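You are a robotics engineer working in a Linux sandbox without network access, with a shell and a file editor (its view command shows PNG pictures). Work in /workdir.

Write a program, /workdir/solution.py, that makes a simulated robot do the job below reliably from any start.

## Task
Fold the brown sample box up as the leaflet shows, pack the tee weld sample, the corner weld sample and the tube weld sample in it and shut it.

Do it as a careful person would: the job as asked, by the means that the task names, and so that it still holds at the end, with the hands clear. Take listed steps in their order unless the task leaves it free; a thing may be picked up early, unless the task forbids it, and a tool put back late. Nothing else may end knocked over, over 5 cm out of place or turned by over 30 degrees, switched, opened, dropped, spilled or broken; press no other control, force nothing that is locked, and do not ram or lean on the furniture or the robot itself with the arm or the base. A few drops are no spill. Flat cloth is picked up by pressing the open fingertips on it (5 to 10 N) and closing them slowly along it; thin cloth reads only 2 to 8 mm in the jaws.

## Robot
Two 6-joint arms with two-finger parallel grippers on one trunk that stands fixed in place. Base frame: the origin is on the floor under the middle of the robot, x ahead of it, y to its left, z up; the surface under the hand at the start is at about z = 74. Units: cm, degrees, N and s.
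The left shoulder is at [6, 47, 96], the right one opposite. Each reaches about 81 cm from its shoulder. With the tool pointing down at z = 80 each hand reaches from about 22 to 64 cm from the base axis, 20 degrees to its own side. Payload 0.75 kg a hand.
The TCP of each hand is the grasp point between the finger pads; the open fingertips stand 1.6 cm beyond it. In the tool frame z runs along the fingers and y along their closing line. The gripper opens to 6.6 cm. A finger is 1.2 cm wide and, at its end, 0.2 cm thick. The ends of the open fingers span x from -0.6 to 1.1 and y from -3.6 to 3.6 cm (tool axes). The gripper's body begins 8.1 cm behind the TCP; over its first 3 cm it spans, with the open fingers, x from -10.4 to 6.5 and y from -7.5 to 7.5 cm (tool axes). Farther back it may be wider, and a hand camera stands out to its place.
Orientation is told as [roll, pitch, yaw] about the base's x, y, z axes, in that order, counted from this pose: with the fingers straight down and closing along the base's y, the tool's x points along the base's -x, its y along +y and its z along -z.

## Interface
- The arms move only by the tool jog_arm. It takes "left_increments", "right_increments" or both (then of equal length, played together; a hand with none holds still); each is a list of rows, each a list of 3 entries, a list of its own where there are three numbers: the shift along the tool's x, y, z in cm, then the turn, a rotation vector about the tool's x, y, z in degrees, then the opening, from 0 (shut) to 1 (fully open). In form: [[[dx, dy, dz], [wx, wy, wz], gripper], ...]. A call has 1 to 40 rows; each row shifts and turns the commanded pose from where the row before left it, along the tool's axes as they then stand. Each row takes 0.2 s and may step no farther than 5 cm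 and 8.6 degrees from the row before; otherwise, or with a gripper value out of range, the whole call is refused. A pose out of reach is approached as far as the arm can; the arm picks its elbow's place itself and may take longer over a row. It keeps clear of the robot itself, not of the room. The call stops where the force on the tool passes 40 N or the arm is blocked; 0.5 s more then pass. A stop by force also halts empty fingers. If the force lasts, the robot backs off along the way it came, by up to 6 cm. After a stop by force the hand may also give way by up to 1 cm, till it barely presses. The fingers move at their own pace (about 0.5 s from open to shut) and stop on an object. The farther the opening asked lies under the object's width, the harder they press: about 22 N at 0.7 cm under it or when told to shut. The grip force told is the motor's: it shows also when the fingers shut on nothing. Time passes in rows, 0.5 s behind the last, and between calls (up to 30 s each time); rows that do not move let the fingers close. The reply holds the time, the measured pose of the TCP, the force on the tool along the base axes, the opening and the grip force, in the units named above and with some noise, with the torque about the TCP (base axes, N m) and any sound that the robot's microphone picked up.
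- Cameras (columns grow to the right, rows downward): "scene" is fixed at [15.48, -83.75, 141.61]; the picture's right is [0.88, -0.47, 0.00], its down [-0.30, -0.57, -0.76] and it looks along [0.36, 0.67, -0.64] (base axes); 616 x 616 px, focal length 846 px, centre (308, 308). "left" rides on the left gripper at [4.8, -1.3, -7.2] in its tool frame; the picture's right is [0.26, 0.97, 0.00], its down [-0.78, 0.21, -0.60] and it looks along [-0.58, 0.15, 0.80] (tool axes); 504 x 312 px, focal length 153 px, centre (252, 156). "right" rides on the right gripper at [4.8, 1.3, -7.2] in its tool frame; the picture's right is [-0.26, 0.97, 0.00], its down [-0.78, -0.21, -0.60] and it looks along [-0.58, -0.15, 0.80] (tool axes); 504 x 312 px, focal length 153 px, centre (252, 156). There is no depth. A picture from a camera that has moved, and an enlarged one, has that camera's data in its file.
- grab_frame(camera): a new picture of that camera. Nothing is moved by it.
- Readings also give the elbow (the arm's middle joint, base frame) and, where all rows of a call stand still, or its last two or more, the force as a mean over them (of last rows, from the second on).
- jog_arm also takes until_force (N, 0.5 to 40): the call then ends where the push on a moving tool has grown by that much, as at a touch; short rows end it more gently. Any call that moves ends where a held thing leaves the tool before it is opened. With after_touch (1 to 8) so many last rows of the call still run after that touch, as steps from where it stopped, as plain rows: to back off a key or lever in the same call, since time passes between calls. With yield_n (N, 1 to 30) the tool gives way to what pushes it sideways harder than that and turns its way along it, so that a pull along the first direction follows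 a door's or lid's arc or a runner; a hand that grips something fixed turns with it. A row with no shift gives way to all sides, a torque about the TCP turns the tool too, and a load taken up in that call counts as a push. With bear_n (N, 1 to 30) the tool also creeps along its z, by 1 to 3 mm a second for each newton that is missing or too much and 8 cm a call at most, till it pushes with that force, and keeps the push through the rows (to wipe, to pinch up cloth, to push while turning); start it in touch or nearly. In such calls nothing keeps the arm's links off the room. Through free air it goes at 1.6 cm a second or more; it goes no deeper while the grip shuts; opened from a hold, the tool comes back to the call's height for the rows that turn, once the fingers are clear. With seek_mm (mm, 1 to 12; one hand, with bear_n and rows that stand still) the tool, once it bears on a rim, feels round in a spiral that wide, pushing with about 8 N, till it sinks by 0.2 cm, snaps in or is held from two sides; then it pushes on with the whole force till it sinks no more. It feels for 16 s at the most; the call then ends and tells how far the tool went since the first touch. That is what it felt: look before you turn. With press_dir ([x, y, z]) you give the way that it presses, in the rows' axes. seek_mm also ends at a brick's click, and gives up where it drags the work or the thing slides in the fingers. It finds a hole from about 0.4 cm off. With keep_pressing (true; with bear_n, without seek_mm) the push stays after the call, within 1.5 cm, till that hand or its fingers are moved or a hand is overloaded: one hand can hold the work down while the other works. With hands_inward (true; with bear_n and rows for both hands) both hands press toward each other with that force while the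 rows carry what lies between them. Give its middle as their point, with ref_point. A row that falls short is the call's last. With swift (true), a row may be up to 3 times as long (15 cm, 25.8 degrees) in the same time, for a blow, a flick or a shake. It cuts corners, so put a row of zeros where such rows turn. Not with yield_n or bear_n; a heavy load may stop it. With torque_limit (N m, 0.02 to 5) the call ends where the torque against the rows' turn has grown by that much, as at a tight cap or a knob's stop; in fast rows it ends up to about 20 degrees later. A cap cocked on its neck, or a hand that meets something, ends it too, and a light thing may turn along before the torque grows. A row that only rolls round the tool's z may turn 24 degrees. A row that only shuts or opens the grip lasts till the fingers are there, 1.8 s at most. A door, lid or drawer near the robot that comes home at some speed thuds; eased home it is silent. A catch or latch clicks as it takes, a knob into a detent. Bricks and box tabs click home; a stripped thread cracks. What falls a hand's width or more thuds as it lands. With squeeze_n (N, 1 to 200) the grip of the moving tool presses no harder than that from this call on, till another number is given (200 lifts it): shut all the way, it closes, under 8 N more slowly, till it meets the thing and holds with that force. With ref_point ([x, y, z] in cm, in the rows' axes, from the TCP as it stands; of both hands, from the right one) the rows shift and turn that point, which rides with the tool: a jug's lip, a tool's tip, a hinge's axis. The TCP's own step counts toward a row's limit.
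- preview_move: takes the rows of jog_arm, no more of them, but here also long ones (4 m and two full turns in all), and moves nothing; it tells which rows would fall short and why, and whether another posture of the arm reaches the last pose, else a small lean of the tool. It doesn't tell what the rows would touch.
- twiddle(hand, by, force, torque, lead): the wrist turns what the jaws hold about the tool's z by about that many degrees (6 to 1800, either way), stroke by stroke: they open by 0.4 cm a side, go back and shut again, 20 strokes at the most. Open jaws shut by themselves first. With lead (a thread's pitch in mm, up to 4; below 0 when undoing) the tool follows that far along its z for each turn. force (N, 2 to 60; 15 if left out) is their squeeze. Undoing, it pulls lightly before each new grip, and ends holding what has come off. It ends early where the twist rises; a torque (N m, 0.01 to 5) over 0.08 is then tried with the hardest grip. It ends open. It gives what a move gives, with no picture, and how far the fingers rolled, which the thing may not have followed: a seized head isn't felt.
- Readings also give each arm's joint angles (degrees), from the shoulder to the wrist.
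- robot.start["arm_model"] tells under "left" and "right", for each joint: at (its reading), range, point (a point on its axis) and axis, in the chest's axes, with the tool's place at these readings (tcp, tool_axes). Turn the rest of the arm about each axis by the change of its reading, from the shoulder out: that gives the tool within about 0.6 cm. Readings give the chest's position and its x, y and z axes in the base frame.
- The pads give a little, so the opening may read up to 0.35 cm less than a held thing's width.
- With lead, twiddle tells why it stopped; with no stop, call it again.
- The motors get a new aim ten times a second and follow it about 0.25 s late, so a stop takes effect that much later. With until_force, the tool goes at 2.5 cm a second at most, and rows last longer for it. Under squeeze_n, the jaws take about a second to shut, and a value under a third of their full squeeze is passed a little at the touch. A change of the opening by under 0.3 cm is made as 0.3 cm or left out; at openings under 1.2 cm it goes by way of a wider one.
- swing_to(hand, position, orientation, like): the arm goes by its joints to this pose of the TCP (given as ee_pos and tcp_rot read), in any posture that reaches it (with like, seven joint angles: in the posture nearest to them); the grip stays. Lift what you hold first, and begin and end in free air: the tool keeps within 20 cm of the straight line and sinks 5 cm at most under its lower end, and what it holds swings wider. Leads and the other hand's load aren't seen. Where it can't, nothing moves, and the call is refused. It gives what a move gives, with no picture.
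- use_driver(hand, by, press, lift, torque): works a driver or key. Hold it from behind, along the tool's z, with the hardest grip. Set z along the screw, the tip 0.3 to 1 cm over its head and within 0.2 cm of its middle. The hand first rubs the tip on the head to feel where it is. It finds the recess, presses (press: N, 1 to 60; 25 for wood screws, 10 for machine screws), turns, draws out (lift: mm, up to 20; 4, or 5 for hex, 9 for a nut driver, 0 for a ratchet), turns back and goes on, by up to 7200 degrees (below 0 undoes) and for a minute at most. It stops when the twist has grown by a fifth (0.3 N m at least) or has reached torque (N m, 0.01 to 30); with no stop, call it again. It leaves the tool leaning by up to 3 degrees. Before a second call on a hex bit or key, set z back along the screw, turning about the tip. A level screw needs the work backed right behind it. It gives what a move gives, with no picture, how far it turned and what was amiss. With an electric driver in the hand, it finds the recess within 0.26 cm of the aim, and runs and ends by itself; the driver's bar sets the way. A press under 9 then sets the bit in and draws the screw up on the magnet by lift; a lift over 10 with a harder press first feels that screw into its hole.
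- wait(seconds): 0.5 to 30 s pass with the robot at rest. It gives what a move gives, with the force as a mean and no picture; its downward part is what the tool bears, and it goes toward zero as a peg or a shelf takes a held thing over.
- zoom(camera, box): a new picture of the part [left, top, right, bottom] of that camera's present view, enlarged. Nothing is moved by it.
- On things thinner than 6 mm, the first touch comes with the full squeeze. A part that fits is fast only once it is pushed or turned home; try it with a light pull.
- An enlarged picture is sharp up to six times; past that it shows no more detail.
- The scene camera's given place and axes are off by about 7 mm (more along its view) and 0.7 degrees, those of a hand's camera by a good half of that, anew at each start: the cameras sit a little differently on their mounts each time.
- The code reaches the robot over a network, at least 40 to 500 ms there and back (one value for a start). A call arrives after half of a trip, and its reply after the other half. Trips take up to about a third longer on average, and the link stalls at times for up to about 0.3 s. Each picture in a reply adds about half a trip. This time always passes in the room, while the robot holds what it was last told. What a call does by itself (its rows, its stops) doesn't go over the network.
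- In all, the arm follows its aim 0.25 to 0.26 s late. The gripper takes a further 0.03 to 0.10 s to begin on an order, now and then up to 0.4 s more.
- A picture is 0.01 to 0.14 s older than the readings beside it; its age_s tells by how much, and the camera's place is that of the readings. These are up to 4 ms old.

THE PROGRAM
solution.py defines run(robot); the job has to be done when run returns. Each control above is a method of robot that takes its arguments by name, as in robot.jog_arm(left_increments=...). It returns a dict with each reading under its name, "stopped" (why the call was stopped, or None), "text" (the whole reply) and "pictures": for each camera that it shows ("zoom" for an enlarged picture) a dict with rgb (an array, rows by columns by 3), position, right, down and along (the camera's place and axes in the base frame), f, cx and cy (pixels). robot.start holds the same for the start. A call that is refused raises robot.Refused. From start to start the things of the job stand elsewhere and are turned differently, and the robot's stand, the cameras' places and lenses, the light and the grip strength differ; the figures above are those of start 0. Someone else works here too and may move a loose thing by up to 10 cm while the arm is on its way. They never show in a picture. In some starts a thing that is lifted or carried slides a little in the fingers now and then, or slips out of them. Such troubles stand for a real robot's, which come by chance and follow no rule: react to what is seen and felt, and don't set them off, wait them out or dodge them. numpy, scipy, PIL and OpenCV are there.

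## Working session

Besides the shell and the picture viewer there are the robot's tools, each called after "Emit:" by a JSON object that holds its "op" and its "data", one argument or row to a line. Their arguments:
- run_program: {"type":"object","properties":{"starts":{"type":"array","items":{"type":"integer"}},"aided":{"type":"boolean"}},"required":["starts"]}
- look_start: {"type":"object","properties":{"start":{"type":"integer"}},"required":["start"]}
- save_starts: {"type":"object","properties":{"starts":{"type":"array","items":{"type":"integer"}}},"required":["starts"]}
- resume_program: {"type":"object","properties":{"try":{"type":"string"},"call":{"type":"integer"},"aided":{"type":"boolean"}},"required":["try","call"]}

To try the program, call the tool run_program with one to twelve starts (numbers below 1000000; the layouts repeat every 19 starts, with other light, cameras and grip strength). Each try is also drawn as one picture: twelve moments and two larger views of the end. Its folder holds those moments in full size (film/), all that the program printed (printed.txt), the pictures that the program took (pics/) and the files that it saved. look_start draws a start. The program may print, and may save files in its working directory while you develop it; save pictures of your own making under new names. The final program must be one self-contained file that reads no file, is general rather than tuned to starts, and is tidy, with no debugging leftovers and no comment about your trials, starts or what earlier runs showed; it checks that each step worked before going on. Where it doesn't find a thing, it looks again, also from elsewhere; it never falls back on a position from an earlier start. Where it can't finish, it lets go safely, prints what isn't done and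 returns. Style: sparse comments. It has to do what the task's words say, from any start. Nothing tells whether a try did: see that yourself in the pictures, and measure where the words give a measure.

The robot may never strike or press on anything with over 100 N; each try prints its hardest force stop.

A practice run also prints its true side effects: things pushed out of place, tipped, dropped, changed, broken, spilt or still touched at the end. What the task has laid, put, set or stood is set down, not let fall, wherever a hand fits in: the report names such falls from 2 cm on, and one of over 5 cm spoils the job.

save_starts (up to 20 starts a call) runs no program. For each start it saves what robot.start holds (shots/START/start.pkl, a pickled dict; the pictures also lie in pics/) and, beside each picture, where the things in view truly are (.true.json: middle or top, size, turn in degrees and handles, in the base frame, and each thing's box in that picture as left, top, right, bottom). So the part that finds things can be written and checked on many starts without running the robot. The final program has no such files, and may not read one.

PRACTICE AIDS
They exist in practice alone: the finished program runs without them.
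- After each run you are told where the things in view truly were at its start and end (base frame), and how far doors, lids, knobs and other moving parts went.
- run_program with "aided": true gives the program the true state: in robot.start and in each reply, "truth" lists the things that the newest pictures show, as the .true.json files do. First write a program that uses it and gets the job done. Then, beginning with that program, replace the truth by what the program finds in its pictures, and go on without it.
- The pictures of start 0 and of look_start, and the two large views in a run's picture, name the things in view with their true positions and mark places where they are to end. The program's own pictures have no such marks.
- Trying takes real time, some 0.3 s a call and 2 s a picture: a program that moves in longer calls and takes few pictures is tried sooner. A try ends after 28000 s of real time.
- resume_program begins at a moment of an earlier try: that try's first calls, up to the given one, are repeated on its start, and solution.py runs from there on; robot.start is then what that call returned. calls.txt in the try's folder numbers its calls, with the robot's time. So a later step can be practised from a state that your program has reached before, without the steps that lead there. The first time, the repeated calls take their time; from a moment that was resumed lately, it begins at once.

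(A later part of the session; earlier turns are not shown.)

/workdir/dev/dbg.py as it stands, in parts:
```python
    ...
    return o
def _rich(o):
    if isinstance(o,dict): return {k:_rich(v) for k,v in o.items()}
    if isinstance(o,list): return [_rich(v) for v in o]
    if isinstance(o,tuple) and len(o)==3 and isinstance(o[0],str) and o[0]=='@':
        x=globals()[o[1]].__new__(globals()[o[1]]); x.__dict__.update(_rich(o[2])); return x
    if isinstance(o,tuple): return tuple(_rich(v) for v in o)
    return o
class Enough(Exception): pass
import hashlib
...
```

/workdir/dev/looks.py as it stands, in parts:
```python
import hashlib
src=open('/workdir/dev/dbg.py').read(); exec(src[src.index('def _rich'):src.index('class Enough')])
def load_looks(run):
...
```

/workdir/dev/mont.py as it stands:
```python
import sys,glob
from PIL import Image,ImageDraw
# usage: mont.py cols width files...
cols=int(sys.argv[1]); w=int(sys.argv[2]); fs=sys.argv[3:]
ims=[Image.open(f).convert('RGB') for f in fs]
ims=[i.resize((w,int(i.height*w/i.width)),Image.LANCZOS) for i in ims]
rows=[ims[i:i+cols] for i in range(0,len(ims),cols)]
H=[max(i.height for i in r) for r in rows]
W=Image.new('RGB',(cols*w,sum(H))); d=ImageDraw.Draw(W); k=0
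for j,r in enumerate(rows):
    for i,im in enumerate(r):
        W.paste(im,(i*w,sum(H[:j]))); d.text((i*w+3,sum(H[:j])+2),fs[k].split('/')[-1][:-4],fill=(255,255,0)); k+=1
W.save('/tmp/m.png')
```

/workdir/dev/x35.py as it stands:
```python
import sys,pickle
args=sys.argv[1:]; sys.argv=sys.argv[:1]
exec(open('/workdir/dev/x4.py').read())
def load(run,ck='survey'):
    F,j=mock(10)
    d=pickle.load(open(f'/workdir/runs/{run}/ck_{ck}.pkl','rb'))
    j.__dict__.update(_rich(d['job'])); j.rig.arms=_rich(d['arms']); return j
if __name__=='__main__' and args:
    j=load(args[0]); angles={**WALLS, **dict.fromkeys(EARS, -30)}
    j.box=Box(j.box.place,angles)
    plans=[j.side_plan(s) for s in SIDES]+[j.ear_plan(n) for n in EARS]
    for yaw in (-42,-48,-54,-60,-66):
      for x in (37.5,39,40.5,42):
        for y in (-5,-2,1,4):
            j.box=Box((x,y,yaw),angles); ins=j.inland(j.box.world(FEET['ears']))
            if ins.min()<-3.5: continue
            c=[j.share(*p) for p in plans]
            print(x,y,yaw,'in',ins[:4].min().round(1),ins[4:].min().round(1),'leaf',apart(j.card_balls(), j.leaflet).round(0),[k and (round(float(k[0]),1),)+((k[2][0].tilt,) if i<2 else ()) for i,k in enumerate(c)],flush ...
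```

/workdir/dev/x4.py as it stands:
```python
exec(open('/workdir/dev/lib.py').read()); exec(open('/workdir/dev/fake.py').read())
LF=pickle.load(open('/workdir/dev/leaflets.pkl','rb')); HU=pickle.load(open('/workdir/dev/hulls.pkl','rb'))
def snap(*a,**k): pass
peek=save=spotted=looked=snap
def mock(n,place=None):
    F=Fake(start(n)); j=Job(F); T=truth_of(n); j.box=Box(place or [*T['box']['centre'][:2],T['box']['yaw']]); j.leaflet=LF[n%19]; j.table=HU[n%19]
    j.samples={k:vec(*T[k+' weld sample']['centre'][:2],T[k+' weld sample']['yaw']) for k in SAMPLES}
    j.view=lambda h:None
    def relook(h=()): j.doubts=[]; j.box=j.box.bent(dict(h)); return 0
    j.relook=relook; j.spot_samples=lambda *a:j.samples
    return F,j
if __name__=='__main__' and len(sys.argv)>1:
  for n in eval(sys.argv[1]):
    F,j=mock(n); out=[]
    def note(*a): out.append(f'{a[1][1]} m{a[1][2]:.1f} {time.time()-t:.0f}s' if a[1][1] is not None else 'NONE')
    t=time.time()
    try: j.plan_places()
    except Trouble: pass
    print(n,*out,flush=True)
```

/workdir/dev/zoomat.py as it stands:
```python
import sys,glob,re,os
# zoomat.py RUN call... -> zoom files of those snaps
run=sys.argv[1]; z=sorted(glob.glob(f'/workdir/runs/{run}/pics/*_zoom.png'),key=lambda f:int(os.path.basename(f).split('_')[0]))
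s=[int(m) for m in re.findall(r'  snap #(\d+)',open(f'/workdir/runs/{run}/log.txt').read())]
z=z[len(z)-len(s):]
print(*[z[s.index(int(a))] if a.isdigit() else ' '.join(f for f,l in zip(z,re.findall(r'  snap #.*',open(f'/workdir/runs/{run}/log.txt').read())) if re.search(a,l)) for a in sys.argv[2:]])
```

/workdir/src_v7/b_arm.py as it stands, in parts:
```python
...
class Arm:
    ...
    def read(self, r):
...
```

```bash
cd /workdir && cat dev/lib.py | head -20; python3 - <<'E'
s=open('/workdir/dev/x35.py').read()
d=open('/workdir/dev/dbg.py').read()
r=d[d.index('def _rich'):d.index('class Enough')]
s=s.replace("def load(run",r+"def load(run")
open('/workdir/dev/x35.py','w').write(s)
E
python3 dev/x35.py 109_start219
```

```text
import sys,os,glob,pickle,json
def note(*a): print(*a)
for _f in sorted(glob.glob('/workdir/src/*.py')): exec(compile(open(_f).read().replace('angle > 155','angle > 955'),_f,'exec'))
np.set_printoptions(precision=2,suppress=True,linewidth=200)
def start(n): return pickle.load(open(f'/workdir/shots/{n}/start.pkl','rb'))
def newest(): return max(glob.glob('/workdir/runs/*'),key=os.path.getmtime)
import time
def truth_of(n):
    t=json.load(open(f'/workdir/shots/{n}/pics/000_scene.true.json'))['things']
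    for k in ('left','right'): t+=json.load(open(f'/workdir/shots/{n}/pics/000_{k}.true.json'))['things']
    return {x['name'].replace('brown sample box ','').replace('brown sample box','box'):x for x in t}
def draw(v,box,k=1):
    im=cv2.resize(v.rgb.astype(np.uint8),None,fx=k,fy=k,interpolation=cv2.INTER_CUBIC)
    i,f,uv,n,_=v.outline(box.frames()); off,ok=v.edges(uv,n,2)
    for u,o,g in zip(uv,off,ok): cv2.circle(im,(int(u[0]*k),int(u[1]*k)),1,(0,255,0) if g and abs(o)<1.2 else (255,0,0),-1)
    return im
def sheet(ims,cols,w=None,path='/tmp/m.png'):
    if w: ims=[cv2.resize(i,(w,int(i.shape[0]*w/i.shape[1])),interpolation=cv2.INTER_AREA) for i in ims]
    H=max(i.shape[0] for i in ims);W=max(i.shape[1] for i in ims); out=np.zeros((H*((len(ims)+cols-1)//cols),W*cols,3),np.uint8)
    for k,i in enumerate(ims): out[k//cols*H:k//cols*H+i.shape[0],k%cols*W:k%cols*W+i.shape[1]]=i
37.5 -5 -42 in 0.1 -3.0 leaf 18.0 [(1.1, 0), (1.0, 0), (2.2,), (1.8,), (1.7,), (3.0,)]
37.5 -2 -42 in 2.2 -0.9 leaf 16.0 [(1.1, 0), (1.0, 0), (2.0,), (1.6,), None, (3.0,)]
37.5 1 -42 in 4.3 1.2 leaf 14.0 [(1.1, 0), (0.8, 0), (1.9,), (1.6,), None, (3.0,)]
37.5 4 -42 in 6.4 3.3 leaf 11.0 [(1.4, 10), (0.8, 0), (1.9,), (1.6,), None, (2.8,)]
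39 -5 -42 in 1.2 -2.0 leaf 17.0 [(1.1, 0), (1.0, 0), (2.2,), (2.1,), (0.6,), (3.0,)]
39 -2 -42 in 3.3 0.1 leaf 15.0 [(1.1, 0), (1.0, 0), (2.0,), (2.1,), None, (3.0,)]
39 1 -42 in 5.4 2.2 leaf 13.0 [(1.0, 0), (0.8, 0), (1.9,), (2.1,), None, (3.0,)]
39 4 -42 in 7.5 4.4 leaf 10.0 [(1.0, 10), (1.1, 0), (1.9,), (2.1,), None, (2.7,)]
40.5 -5 -42 in 2.2 -0.9 leaf 16.0 [(1.1, 0), (1.0, 0), (2.0,), (2.1,), None, (3.0,)]
40.5 -2 -42 in 4.4 1.2 leaf 14.0 [(1.1, 0), (1.0, 0), (1.9,), (2.1,), None, (3.0,)]
40.5 1 -42 in 6.5 3.3 leaf 12.0 [(1.4, 10), (1.1, 0), (1.9,), (2.1,), None, (3.0,)]
40.5 4 -42 in 8.6 5.4 leaf 9.0 [(1.0, 10), (1.2, 0), (1.9,), (2.1,), None, (2.0,)]
42 -5 -42 in 3.3 0.2 leaf 15.0 [(1.1, 0), (1.1, 0), (2.0,), (2.1,), None, (3.0,)]
42 -2 -42 in 5.4 2.3 leaf 13.0 [(0.7, 0), (1.1, 0), (1.9,), (2.1,), None, (2.9,)]
42 1 -42 in 7.5 4.4 leaf 11.0 [(1.0, 10), (1.2, 0), (1.9,), (2.1,), None, (2.6,)]
42 4 -42 in 9.6 6.5 leaf 8.0 [(1.5, 20), (1.3, 0), (2.9,), (2.9,), None, (1.0,)]
37.5 -5 -48 in 0.3 -2.9 leaf 18.0 [(1.1, 0), (1.0, 0), (2.2,), (1.9,), (2.5,), (3.0,)]
37.5 -2 -48 in 2.4 -0.8 leaf 15.0 [(1.1, 0), (0.8, 0), (2.0,), (1.3,), (0.8,), (3.0,)]
37.5 1 -48 in 4.5 1.3 leaf 13.0 [(1.1, 0), (1.0, 0), (1.9,), (1.3,), None, (3.0,)]
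37.5 4 -48 in 6.6 3.4 leaf 11.0 [(0.9, 0), (0.8, 0), (1.9,), (1.3,), None, (3.0,)]
39 -5 -48 in 1.3 -1.9 leaf 17.0 [(1.1, 0), (1.0, 0), (2.2,), (2.6,), (1.6,), (3.0,)]
39 -2 -48 in 3.4 0.2 leaf 15.0 [(1.1, 0), (1.0, 0), (2.0,), (2.1,), None, (3.0,)]
39 1 -48 in 5.6 2.3 leaf 12.0 [(1.1, 0), (1.0, 0), (1.9,), (2.1,), None, (3.0,)]
39 4 -48 in 7.7 4.4 leaf 10.0 [(1.0, 10), (0.8, 0), (2.0,), (2.1,), None, (3.0,)]
40.5 -5 -48 in 2.4 -0.8 leaf 16.0 [(1.1, 0), (1.0, 0), (2.0,), (2.1,), (0.5,), (3.0,)]
40.5 -2 -48 in 4.5 1.3 leaf 14.0 [(1.1, 0), (1.0, 0), (1.9,), (2.1,), None, (3.0,)]
40.5 1 -48 in 6.6 3.4 leaf 11.0 [(1.1, 0), (0.8, 0), (1.9,), (2.1,), None, (3.0,)]
40.5 4 -48 in 8.7 5.5 leaf 9.0 [(1.1, 10), (0.9, 0), (2.0,), (2.1,), None, (3.0,)]
42 -5 -48 in 3.5 0.3 leaf 15.0 [(1.1, 0), (1.0, 0), (2.0,), (2.1,), None, (3.0,)]
42 -2 -48 in 5.6 2.4 leaf 13.0 [(1.1, 0), (0.9, 0), (1.9,), (2.1,), None, (3.0,)]
42 1 -48 in 7.7 4.5 leaf 10.0 [(1.0, 10), (0.9, 0), (1.9,), (2.1,), None, (2.9,)]
42 4 -48 in 9.8 6.6 leaf 8.0 [(1.1, 10), (1.0, 0), (2.2,), (2.2,), None, (2.2,)]
37.5 -2 -54 in 0.8 -1.7 leaf 15.0 [(1.1, 0), (0.8, 0), (2.2,), (1.7,), (1.9,), (3.0,)]
37.5 1 -54 in 2.9 0.4 leaf 13.0 [(1.1, 0), (0.8, 0), (2.0,), (1.7,), None, (3.0,)]
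37.5 4 -54 in 5.1 2.5 leaf 11.0 [(1.1, 0), (1.0, 0), (1.9,), (1.7,), None, (3.0,)]
39 -5 -54 in -0.2 -2.8 leaf 17.0 [(1.1, 0), (1.0, 0), (2.2,), (2.6,), (2.5,), (3.0,)]
39 -2 -54 in 1.9 -0.7 leaf 14.0 [(1.1, 0), (1.0, 0), (2.0,), (2.1,), (0.9,), (3.0,)]
39 1 -54 in 4.0 1.5 leaf 12.0 [(1.1, 0), (1.0, 0), (1.9,), (2.1,), None, (3.0,)]
39 4 -54 in 6.1 3.6 leaf 10.0 [(0.6, 0), (1.0, 0), (1.9,), (2.1,), None, (3.0,)]
40.5 -5 -54 in 0.9 -1.7 leaf 16.0 [(1.1, 0), (1.0, 0), (2.2,), (2.3,), (1.6,), (3.0,)]
40.5 -2 -54 in 3.0 0.4 leaf 14.0 [(1.1, 0), (1.0, 0), (2.0,), (2.1,), None, (3.0,)]
40.5 1 -54 in 5.1 2.5 leaf 11.0 [(1.1, 0), (1.0, 0), (1.9,), (2.1,), None, (3.0,)]
40.5 4 -54 in 7.2 4.6 leaf 9.0 [(1.0, 10), (0.8, 0), (1.9,), (2.1,), None, (3.0,)]
42 -5 -54 in 1.9 -0.6 leaf 15.0 [(1.1, 0), (1.0, 0), (2.0,), (2.1,), (0.5,), (3.0,)]
42 -2 -54 in 4.0 1.5 leaf 13.0 [(1.1, 0), (1.0, 0), (1.9,), (2.2,), None, (3.0,)]
42 1 -54 in 6.1 3.6 leaf 10.0 [(0.9, 0), (0.9, 0), (1.9,), (2.1,), None, (3.0,)]
42 4 -54 in 8.3 5.7 leaf 8.0 [(1.0, 10), (0.8, 0), (2.0,), (2.1,), None, (2.8,)]
37.5 -2 -60 in -0.7 -2.5 leaf 16.0 [(1.1, 0), (0.8, 0), (2.0,), (2.3,), (2.7,), (3.0,)]
37.5 1 -60 in 1.5 -0.4 leaf 13.0 [(1.1, 0), (0.8, 0), (2.0,), (1.9,), (1.1,), (3.0,)]
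37.5 4 -60 in 3.6 1.7 leaf 11.0 [(1.1, 0), (0.8, 0), (2.0,), (1.9,), None, (3.0,)]
39 -2 -60 in 0.4 -1.5 leaf 15.0 [(1.1, 0), (0.8, 0), (2.2,), (2.1,), (1.9,), (3.0,)]
39 1 -60 in 2.5 0.7 leaf 12.0 [(1.1, 0), (0.9, 0), (2.0,), (2.4,), None, (3.0,)]
39 4 -60 in 4.6 2.8 leaf 10.0 [(1.1, 0), (1.0, 0), (2.0,), (2.1,), None, (3.0,)]
40.5 -5 -60 in -0.6 -2.5 leaf 16.0 [(1.1, 0), (0.9, 0), (2.0,), (2.7,), (2.5,), (3.0,)]
40.5 -2 -60 in 1.5 -0.4 leaf 14.0 [(1.1, 0), (1.0, 0), (2.0,), (2.2,), (1.0,), (3.0,)]
40.5 1 -60 in 3.6 1.7 leaf 11.0 [(1.1, 0), (1.0, 0), (2.0,), (2.1,), None, (3.0,)]
40.5 4 -60 in 5.7 3.8 leaf 9.0 [(1.0, 10), (1.0, 0), (1.9,), (2.1,), None, (3.0,)]
42 -5 -60 in 0.4 -1.4 leaf 15.0 [(1.1, 0), (1.0, 0), (2.0,), (2.1,), (1.6,), (3.0,)]
42 -2 -60 in 2.5 0.7 leaf 13.0 [(1.1, 0), (1.0, 0), (2.0,), (2.5,), None, (3.0,)]
42 1 -60 in 4.6 2.8 leaf 10.0 [(1.1, 0), (1.0, 0), (2.0,), (2.1,), None, (3.0,)]
42 4 -60 in 6.8 4.9 leaf 8.0 [(1.0, 10), (0.8, 0), (1.9,), (2.1,), None, (3.0,)]
37.5 -2 -66 in -2.1 -3.2 leaf 16.0 [(1.1, 0), (1.1, 0), (2.1,), (2.7,), (3.0,), (3.0,)]
37.5 1 -66 in 0.0 -1.1 leaf 14.0 [(1.0, 0), (0.8, 0), (2.0,), (2.5,), (2.1,), (3.0,)]
37.5 4 -66 in 2.1 1.0 leaf 11.0 [(1.1, 0), (0.8, 0), (2.0,), (2.1,), None, (3.0,)]
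39 -2 -66 in -1.0 -2.2 leaf 15.0 [(1.1, 0), (0.8, 0), (2.0,), (2.8,), (2.8,), (3.0,)]
39 1 -66 in 1.1 -0.1 leaf 13.0 [(0.9, 0), (0.8, 0), (2.0,), (2.5,), (1.2,), (3.0,)]
39 4 -66 in 3.2 2.0 leaf 10.0 [(1.1, 0), (0.8, 0), (2.0,), (2.1,), None, (3.0,)]
40.5 -5 -66 in -2.1 -3.2 leaf 16.0 [(1.1, 0), (1.1, 0), (2.2,), (3.0,), (3.0,), (3.0,)]
40.5 -2 -66 in 0.0 -1.1 leaf 14.0 [(0.9, 0), (0.8, 0), (2.0,), (2.5,), (1.9,), (3.0,)]
40.5 1 -66 in 2.2 1.0 leaf 12.0 [(0.9, 0), (0.8, 0), (2.0,), (2.2,), None, (3.0,)]
40.5 4 -66 in 4.3 3.1 leaf 9.0 [(1.1, 0), (0.9, 0), (2.0,), (2.1,), None, (3.0,)]
42 -5 -66 in -1.0 -2.2 leaf 15.0 [(1.1, 0), (0.8, 0), (2.1,), (2.6,), (2.5,), (3.0,)]
42 -2 -66 in 1.1 -0.0 leaf 13.0 [(0.9, 0), (0.8, 0), (2.0,), (2.5,), (1.0,), (3.0,)]
42 1 -66 in 3.2 2.1 leaf 11.0 [(0.9, 0), (0.9, 0), (2.0,), (2.1,), None, (3.0,)]
42 4 -66 in 5.3 4.2 leaf 8.0 [(0.8, 0), (1.0, 0), (2.0,), (2.1,), None, (3.0,)]
```

```bash
cd /workdir && python3 dev/mont.py 3 480 $(python3 dev/zoomat.py 109_start217 123 130 295) $(python3 dev/zoomat.py 109_start204 $(grep -A2 -m1 STOP runs/109_start204/log.txt | grep -o 'snap #[0-9]*' | grep -o '[0-9]*$')) $(python3 dev/zoomat.py 109_start220 $(grep -A2 STOP runs/109_start220/log.txt | grep -o 'snap #[0-9]*' | grep -o '[0-9]*$')); grep -B7 -A4 STOP runs/109_start220/log.txt | cut -c1-220 | sed -E 's/lbe=[0-9\/]+ rbe=[0-9\/]+ //'
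```

```text
  snap #243 t=421 peak [ 0.22 -0.58  0.11] 33.2 ls=87/88 rs=86 lfe=96/91 rfe=95 fw=0/91 wt=0/2 [ 43.4   0.8 -50.2] err[ 4.7  4.1 -1.2] TILT 92
  look #249 t=440  547/3 ls=90/90 rs=85/84 lfe=97/90 rfe=94/88 fw=51/51 wt=0/1 [ 43.9   0.7 -50. ] err[0.2 0.2 0. ]
CHECKPOINT raised #249 t=440 real 556
drag {'left': array([-6., 17.]), 'right': array([ 0., -3.])} [ 39.5  -2.5 -44. ]
  look #253 t=446  391/5 ls=93/90 rs=87/84 lfe=97/90 rfe=94/88 fw=52/51 wt=0/1 [ 44.    0.7 -49.7] err[0.3 0.2 0.3]
  misses [ 0.28 -0.14 -0.  ] [0.25 0.26 0.  ]
  misses [ 0.26 -0.11  0.  ] [0.26 0.27 0.  ]
  STOP 258 stopped in row 1 (right hand): the force on the tool passed its limit at 40 N (the readings are from after the stop); th
TROUBLE lock the front wall a hand was stopped: stopped in row 1 (right hand): the force on the tool passed its limit at 40 N (the readings are from after the stop); the commanded pose is now the measured one
  snap #259 t=455  ls=93/90 rs=87/84 lfe=97/90 rfe=94/88 fw=52/50 wt=0/1 [ 44.    0.7 -49.7] err[ 4.5  3.1 -3.7]
  look #265 t=464  122/504 ls=92/90 rs=87/84 lfe=96/90 rfe=94/88 fw=57/50 wt=0/1 [ 43.    0.5 -49.5] err[ 3.4  2.9 -3.5]
  look #265 t=464 WIDE 537/4 ls=92/90 rs=87/84 lfe=97/90 rfe=93/88 fw=51/50 wt=0/1 [ 39.9  -2.3 -45.5] err[0.3 0.1 0.5]
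--
share ((1.998354519367044), 'right', (225, 20, -90, 1), (180, 0))
share ((2.5639083792917603), 'left', (180, 0), (270, 55, -50))
  look #486 t=796  469/5 bw=41 lw=101/98 rw=107/99 fl=62/62 [ 33.7  -0.9 -39.4] err[ 0.3  0.2 -0.4]
  snap #490 t=810 drawn bw=41/91 lid=0/65 lw=101/98 rw=107/99 fl=62/62 [ 33.7  -0.9 -39.4] err[-0.  -0.1 -0.4]
  look #495 t=814  439/2 bw=91/91 lid=66/65 lw=102/98 rw=108/99 fl=58/62 [ 33.3  -0.9 -40.2] err[ 0.2  0.2 -1.2]
  snap #496 t=814 ready bw=91/91 lid=66/66 lw=102/98 rw=108/99 fl=62/62 [ 33.3  -0.9 -40.2] err[ 0.3  0.2 -1.2]
  snap #498 t=820 pushed [ 0.2  -0.2  -0.34] bw=91/84 lid=66/73 lw=102/98 rw=108/99 fl=62/104 [ 33.3  -0.9 -40.2] err[-0.2 -0.1 -0.2]
  STOP 499 stopped in row 13 (left hand): the force on the tool passed its limit at 40 N (the readings are from after the stop); th
TROUBLE shut the lid a hand was stopped: stopped in row 13 (left hand): the force on the tool passed its limit at 40 N (the readings are from after the stop); the commanded pose is now the measured one
  snap #500 t=824  bw=91/90 lid=66/94 lw=102/96 rw=108/98 fl=62/86 [ 33.3  -0.9 -40.2] err[-0.3 -0.9 -1.2]
  look #506 t=831  650/1 bw=86/87 lid=93/95 lw=102/96 rw=108/98 fl=62/84 [ 33.9  -0.  -40.2] err[ 0.3  0.2 -0.2]
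CHECKPOINT shut_lid #507 t=833 real 926
```

View /tmp/m.png

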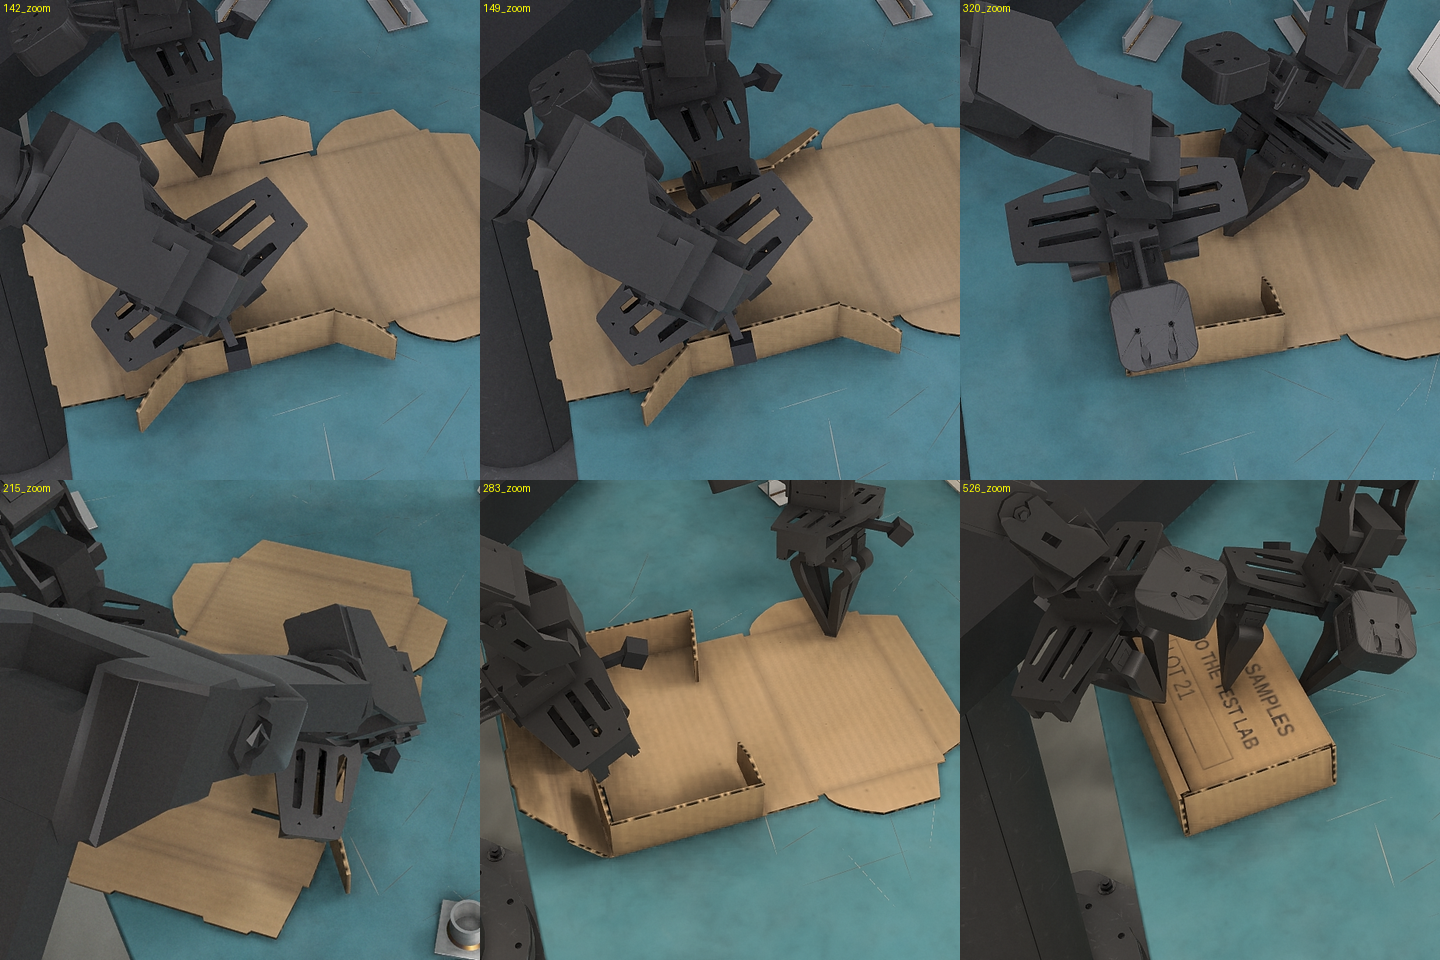

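```bash
cd /workdir && cat src/g_lid.py
```

```text
# ---------------------------------------------------------------- the lid

STRADDLE = 6.
LEAVES = [('wing', -1), ('wing', 1), 'flap']
BACK_CREASE = vec(0, WALL_Y, HALF_CARD)
SHUT_KINDS = ((0, 180), (0, 15, -15, 30, -30))
LID_STANCES = [{'back': back, 'lid': lid} for back, lid in product(range(40, 91, 10), range(0, 91, 10))]


def outside(name, radius, **angles):
    """The point of a panel's outer face that lies this far from the middle of its crease, and the way into the panel there."""
    R, t = Box((0, 0, 0), angles).frames()[name]
    return R @ (PANELS[name].pivot + PANELS[name].away * radius - UP * HALF_CARD) + t - UP * TABLE, R[:, 2]


def leaf_crease(name):
    """The middle of the crease of a wing or the flap, and the bearing away from the lid there."""
    return ((0, FLAP_Y), 90) if name == 'flap' else ((name[1] * WING_X, 15.7), 90 - 90 * name[1])


def stop_way(facing, lean, towards):
    """The shut fingertips stand before the front wall."""
    return [(vec(0, y, z), tool(facing, lean, towards), 0, NO_PUSH) for y, z in ((-9.5, 4), (-6.1, 2.2))]


STOPS = Ways(stop_way, lambda facing, lean, towards: abs(towards + 90) / 100 + abs(lean - 35) / 40, range(0, 360, 45), (35, 45, 55), range(-130, -49, 20))


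class Lidder(Folder):
    def carry_way(self, place, x, flip, lean):
        p, R = vec(x, -5.3, 1.6), tool(90 * flip - 90, lean, 0)
        boxes = [self.box.towards(place, t) for t in np.linspace(0, 1, 6)]
        way = [(self.box.local(box.world(p)), self.box.axes.T @ box.axes @ R, 0, NO_PUSH) for box in boxes]
        return [(p + UP * 7, R, 0.5, NO_PUSH)] + way

    def carry_plan(self, place):
        return Ways(partial(self.carry_way, place), lambda x, flip, lean: abs(x) / 10 + abs(lean) / 40, (0, -4, 4, -7, 7), FLIPS, (0, 15, -15, 30, -30))

    def carry(self, place):
        """Slides the box by its front wall to a place, or as far towards it as one grip allows."""
        if self.box.angles['base'] > 10:
            self.lower()
        stops = [self.box.towards(place, share).place for share in (1, 0.5, 0.25)]
        place = next((stop for stop in stops if self.share(self.carry_plan(stop))), None)
        if place is None:
            raise Trouble('no hand can move the box')
        hand, *kind = self.set_up(self.carry_plan(place))
        way = self.carry_way(place, *kind)
        self.go(**{hand: [(*way[1][:2], 0.5), way[1]]}, rest=3, step=1)
        self.go(**{hand: way[1:]}, step=1, spin=4, rest=2)
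        self.box = Box(place, self.box.angles)
        self.go(**{hand: [(None, None, 0.5), (), (), way[0]]})
        self.relook()

    def bend_way(self, name, skew, flip, first, peak):
        """The jaws take a wing or the flap from its edge and turn it about its crease."""
        L, t = Box((0, 0, 0), self.box.angles).frames()['lid']
        crease = L @ vec(*leaf_crease(name)[0], HALF_CARD) + t - UP * TABLE
        out, inner, along = L @ PANELS[name].away, L[:, 2], L[:, int(name != 'flap')]

        def point(a, back, low, grip):
            radial, normal = out * cos(a) + inner * sin(a), inner * cos(a) - out * sin(a)
            R = axes(-radial * cos(skew) - along * sin(skew), normal * flip)
            return crease + 1.2 * radial - low * inner - back * R[:, 2], R, grip, NO_PUSH

        rest = 0.6 * (peak - 15)
        return ([point(first, 5, 1, 1), point(first, 0, 1, 1), point(first, 0, 1, 0.2), point(first, 0, 0.5, 0)]
                + [point(a, 0, 0.5, 0) for a in (*np.linspace(first, peak, 5)[1:], (peak + rest) / 2, rest)]
                + [point(rest, 0, 0.5, 0.6), point(rest, 5, 0.5, 0.6)])

    def bend_plan(self, name):
        skews, peaks = ((0, 20, -20, 40, -40), (85, 70)) if name == 'flap' else ((20, 30, 42, 55), (105, 85, 70))
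        return (Ways(partial(self.bend_way, name), lambda skew, flip, first, peak: (peaks[0] - peak) / 60 + (first - 35) / 30 + abs(skew) / 100,
                     skews, FLIPS, (35, 45, 55), peaks), tip_holds([(0, 0.5), (4, 0.5), (-4, 0.5)], -90))

    def bend(self, name):
        if self.box.angles['base'] > 10:
            self.lower()
        hand, *kind = self.set_up(*self.bend_plan(name))
        way, self.doubts = self.bend_way(name, *kind), [any_angle(name, -24, 80)]
        self.go(**{hand: way[:2]}, free=True)
        self.go(**{hand: way[2:4]}, rest=2)
        self.go(**{hand: way[4:8]})
        peek(self, 'peak')
        self.go(**{hand: way[8:]})
        self.relook({name: 0.6 * (kind[3] - 20)})

    def crease_way(self, name, plane):
        """The inner fingertip holds the lid on the table while the outer one leans over and folds the leaf in."""
        if name == 'flap':
            inside, steps = 3.1, ((4, SPAN), (10, 5.3), (19, 4.3), (28, 3.5), (33, 2.7), (33, 2.1))
        else:
            inside, steps = 3.8, ((4, SPAN), (9, 5.9), (17, 5), (24, 4.2), (27, 3.3), (26, 2.6), (22, 2), (15, 1.6), (7, 1.5))
        way = [plane.finger(-inside, 0.1 + plane.floor + 0.2 * sin(lean), -lean, gap, (-min(i, 2), -17), outer=False)
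               for i, (lean, gap) in enumerate(steps)]
        raised = np.linspace(self.box.angles['back'] + 25, 5, 5)
        return ([(BACK_CREASE + rx(a) @ (way[0][0] - BACK_CREASE), *way[0][1:3], NO_PUSH) for a in raised] + way
                + [plane.finger(-inside, 0.2 + plane.floor + z, -lean, gap, (0, -force), outer=False)
                   for lean, gap, force, z in ((22, 3.5, 3, 0), (15, 6, 0, 0), (15, 6, 0, 8))])

    def crease_plan(self, name):
        origin, outward = leaf_crease(name)
        return plane_ways(partial(self.crease_way, name), [origin], outward, TILTS + (30, -30), slice(1, -3, 2)), None

    def crease(self, name):
        """Wings are folded flat, so that they stand square; the flap less far, so that it will spring against the front wall."""
        hand, plane = self.set_up(self.crease_plan(name)[0])
        way, self.doubts = self.crease_way(name, plane), [STANCES, any_angle(name, 0, 120)]
        depth = 5 + (self.whim > 0.5) if name == 'flap' else 8 + (self.whim > 0)
        self.go(**{hand: way[1:5]}, step=1)
        self.go(**{hand: [way[5][:3], way[5]]}, step=0.5)
        self.box = self.box.bent({'back': 0, 'base': self.box.angles['base'] + self.box.angles['back']})
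        peek(self, 'down', plane.outer(self.box, self.rig[hand]))
        self.go(**{hand: way[6:5 + depth]}, step=0.35, spin=3, rest=15)
        peek(self, 'peak', plane.outer(self.box, self.rig[hand]))
        self.go(**{hand: way[-3:]})
        self.relook({name: 64 if name == 'flap' else 96})

    def lower_way(self, x, facing, lean, towards):
        R = tool(facing, lean, towards)
        way = [BACK_CREASE + rx(-a) @ (vec(x, 1.5, 0.4 + lowest(R)) - BACK_CREASE) for a in np.linspace(self.box.angles['base'] + 15, 0, 4)]
        return [(p, R, 0, NO_PUSH) for p in (way[0] + vec(0, 2, 6), *way, way[-1] + UP * 8)]

    def lower(self):
        """Tips the tray back onto its base."""
        hand, *kind = self.set_up(Ways(self.lower_way, lambda x, facing, lean, towards: lean / 30 + abs(x) / 20 + abs(sin(facing)) * 0.3,
                                       (0, -4, 4), range(0, 360, 45), (10, 20), (45, 90, 135), check=slice(0, None, 2)))
        self.doubts = [STANCES]
        self.go(**{hand: self.lower_way(*kind)[1:]}, step=1)
        self.relook({'base': 0, 'back': self.box.angles['base']})
        if self.box.angles['base'] > 10:
            raise Trouble('the tray stays reared up')
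        self.box = self.box.bent({'base': 0})

    def on_lid(self, lid, lean, facing, tilt, push):
        R = tool(facing, lean, 90) @ ry(tilt)
        p = outside('lid', 4.9, back=90, lid=lid)[0] + UP * 0.5 * abs(sin(tilt))
        return p + vec(0, cos(lean), -sin(lean)) * STRADDLE / 2, R, STRADDLE / SPAN, vec(*push)

    def shut_way(self, facing, tilt):
        """One finger draws the lid's top corner over with its slanted side, bearing down on it; the other ends up behind the back wall."""
        def corner(back, lid, lean, beyond, clear=0.):
            p = outside('lid', FLAP_Y - TOP_Y + HALF_CARD, back=back, lid=lid)[0]
            return (p - vec(0, sin(lean), cos(lean)) * beyond + vec(0, cos(lean), -sin(lean)) * (0.3 + 0.28 * beyond + clear + STRADDLE / 2),
                    tool(facing, lean, 90) @ ry(tilt), STRADDLE / SPAN, NO_PUSH)

        back, lid = self.box.angles['back'], self.box.angles['lid']
        return [corner(back, lid, 20, -4, 2), corner(back, lid, 20, 1.5, 2), corner(60, lid + 3, 16, 1.5), corner(80, lid + 6, 4, 1.7),
                corner(91, 12, -8, 2.5), corner(91, 24, -15, 4), corner(91, 35, -17, 5.2),
                *[self.on_lid(lid, lean, facing, tilt, (0, 0, -2.5)) for lid, lean in ((45, -8), (53, 8), (58, 20), (61, 32))]]

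    def tuck_way(self, lid, facing, lean, towards, aside):
        """The side of the shut fingers pushes the flap in by its edge, goes down with it and slides aside, so that the edge slips off."""
        R, way, rest = tool(facing, lean, towards), [], self.box.angles['flap']
        for flap, force in ((rest, 0), ((2 * rest + 115) / 3, 2), ((rest + 230) / 3, 3.5), (115, 4.5)):
            p = outside('flap', FLAP_END - FLAP_Y, back=89, lid=lid, flap=flap)[0] + R[:, 2] + vec(0, -0.45, 0)
            way.append((vec(*p[:2], max(p[2], 4.7)), R, 0, vec(0, force, 0)))
        way += [(vec(x * aside, y, z), R, 0, vec(along * aside, 4.5 * (y > -4), 0))
                for x, y, z, along in ((0, -3.9, 4.7, 0), (1.5, -3.9, 4.9, 4), (2.5, -5.4, 5.6, 0), (2.5, -9, 7, 0))]
        return [(way[0][0] + vec(0, -y, z), R, 0, NO_PUSH) for y, z in ((4, 1), (1.2, 0))] + way

    def shut_plan(self):
        return (Ways(partial(self.tuck_way, 62), lambda facing, lean, towards, aside: abs(towards + 90) / 100 + 0.3 * abs(sin(facing)) + lean / 40,
                     range(0, 360, 45), (20, 30, 40), range(-130, -49, 20), SIDES, check=[0, 2, 4, 6, 7, 9]),
                Ways(self.shut_way, lambda facing, tilt: abs(tilt) / 40, *SHUT_KINDS), True)

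    def stop_plan(self, kinds=SHUT_KINDS):
        return Ways(self.shut_way, lambda facing, tilt: 0, *kinds), STOPS, True

    def shut(self):
        """One hand draws the lid over and presses it down; the other first keeps the box from sliding, then tucks the flap in."""
        other, tuck_kind, kind = self.agree(*self.shut_plan())
        hand = OTHER[other]
        stop = stop_way(*self.agree(*self.stop_plan(zip(kind)), [hand])[2])
        self.hover(**{hand: self.shut_way(*kind)[0], other: stop[0]})
        if self.relook() > 2:
            raise Trouble('the box has moved')
        way, self.doubts = self.shut_way(*kind), [LID_STANCES]
        self.go(**{other: stop[1]}, step=0.8)
        self.go(**{hand: way[1:] + [(None, None, None, (0, -2, -2.5))]}, step=0.7, spin=4)
        peek(self, 'drawn')
        self.go(**{other: stop[0]})
        self.box = self.box.bent({'back': 91, 'lid': 62})
        self.hover(**{other: self.tuck_way(62, *tuck_kind)[0]})
        rest = self.box.angles['flap']
        moved = self.relook()
        self.box, self.doubts = self.box.bent({'flap': rest}), [LID_STANCES, any_angle('flap', 20, 110)]
        snap(self, (0, 0, 5), 13, 'ready')
        if moved > 3 or not 132 < self.box.angles['back'] + self.box.angles['lid'] < 166:
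            raise Trouble('the lid does not stand ready for the flap to go in')
        tuck = self.tuck_way(self.box.angles['back'] + self.box.angles['lid'] - 89, *tuck_kind)
        self.go(**{other: tuck[1:6]}, step=0.5, rest=1)
        snap(self, (0, 0, 5), 13, 'pushed', self.tip(other) - tuck[5][0])
        self.go(**{hand: [self.on_lid(80, 32, *kind, (0, -3, -force)) for force in (8, 13, 18)], other: tuck[6]}, step=0.3, rest=3)
        snap(self, (0, 0, 5), 13, 'in', self.tip(other) - tuck[6][0], self.tip(hand) - self.on_lid(80, 32, *kind, NO_PUSH)[0])
        self.go(**{other: tuck[7]}, step=0.3, rest=2)
        snap(self, (0, 0, 5), 13, 'slid', self.tip(other) - tuck[7][0], self.tip(hand) - self.on_lid(80, 32, *kind, NO_PUSH)[0])
        self.go(**{other: tuck[8:]}, step=0.7)
        self.go(**{hand: self.on_lid(91, 32, *kind, (0, 0, -5))}, step=0.3, rest=3)
        snap(self, (0, 0, 5), 13, 'down')
        self.go(**{hand: [(None, None, None, NO_PUSH), (way[-1][0] + vec(0, 1, 12),)]})
        self.rig.wait(5)
        self.relook({'back': 88, 'lid': 94, 'flap': 84})
```

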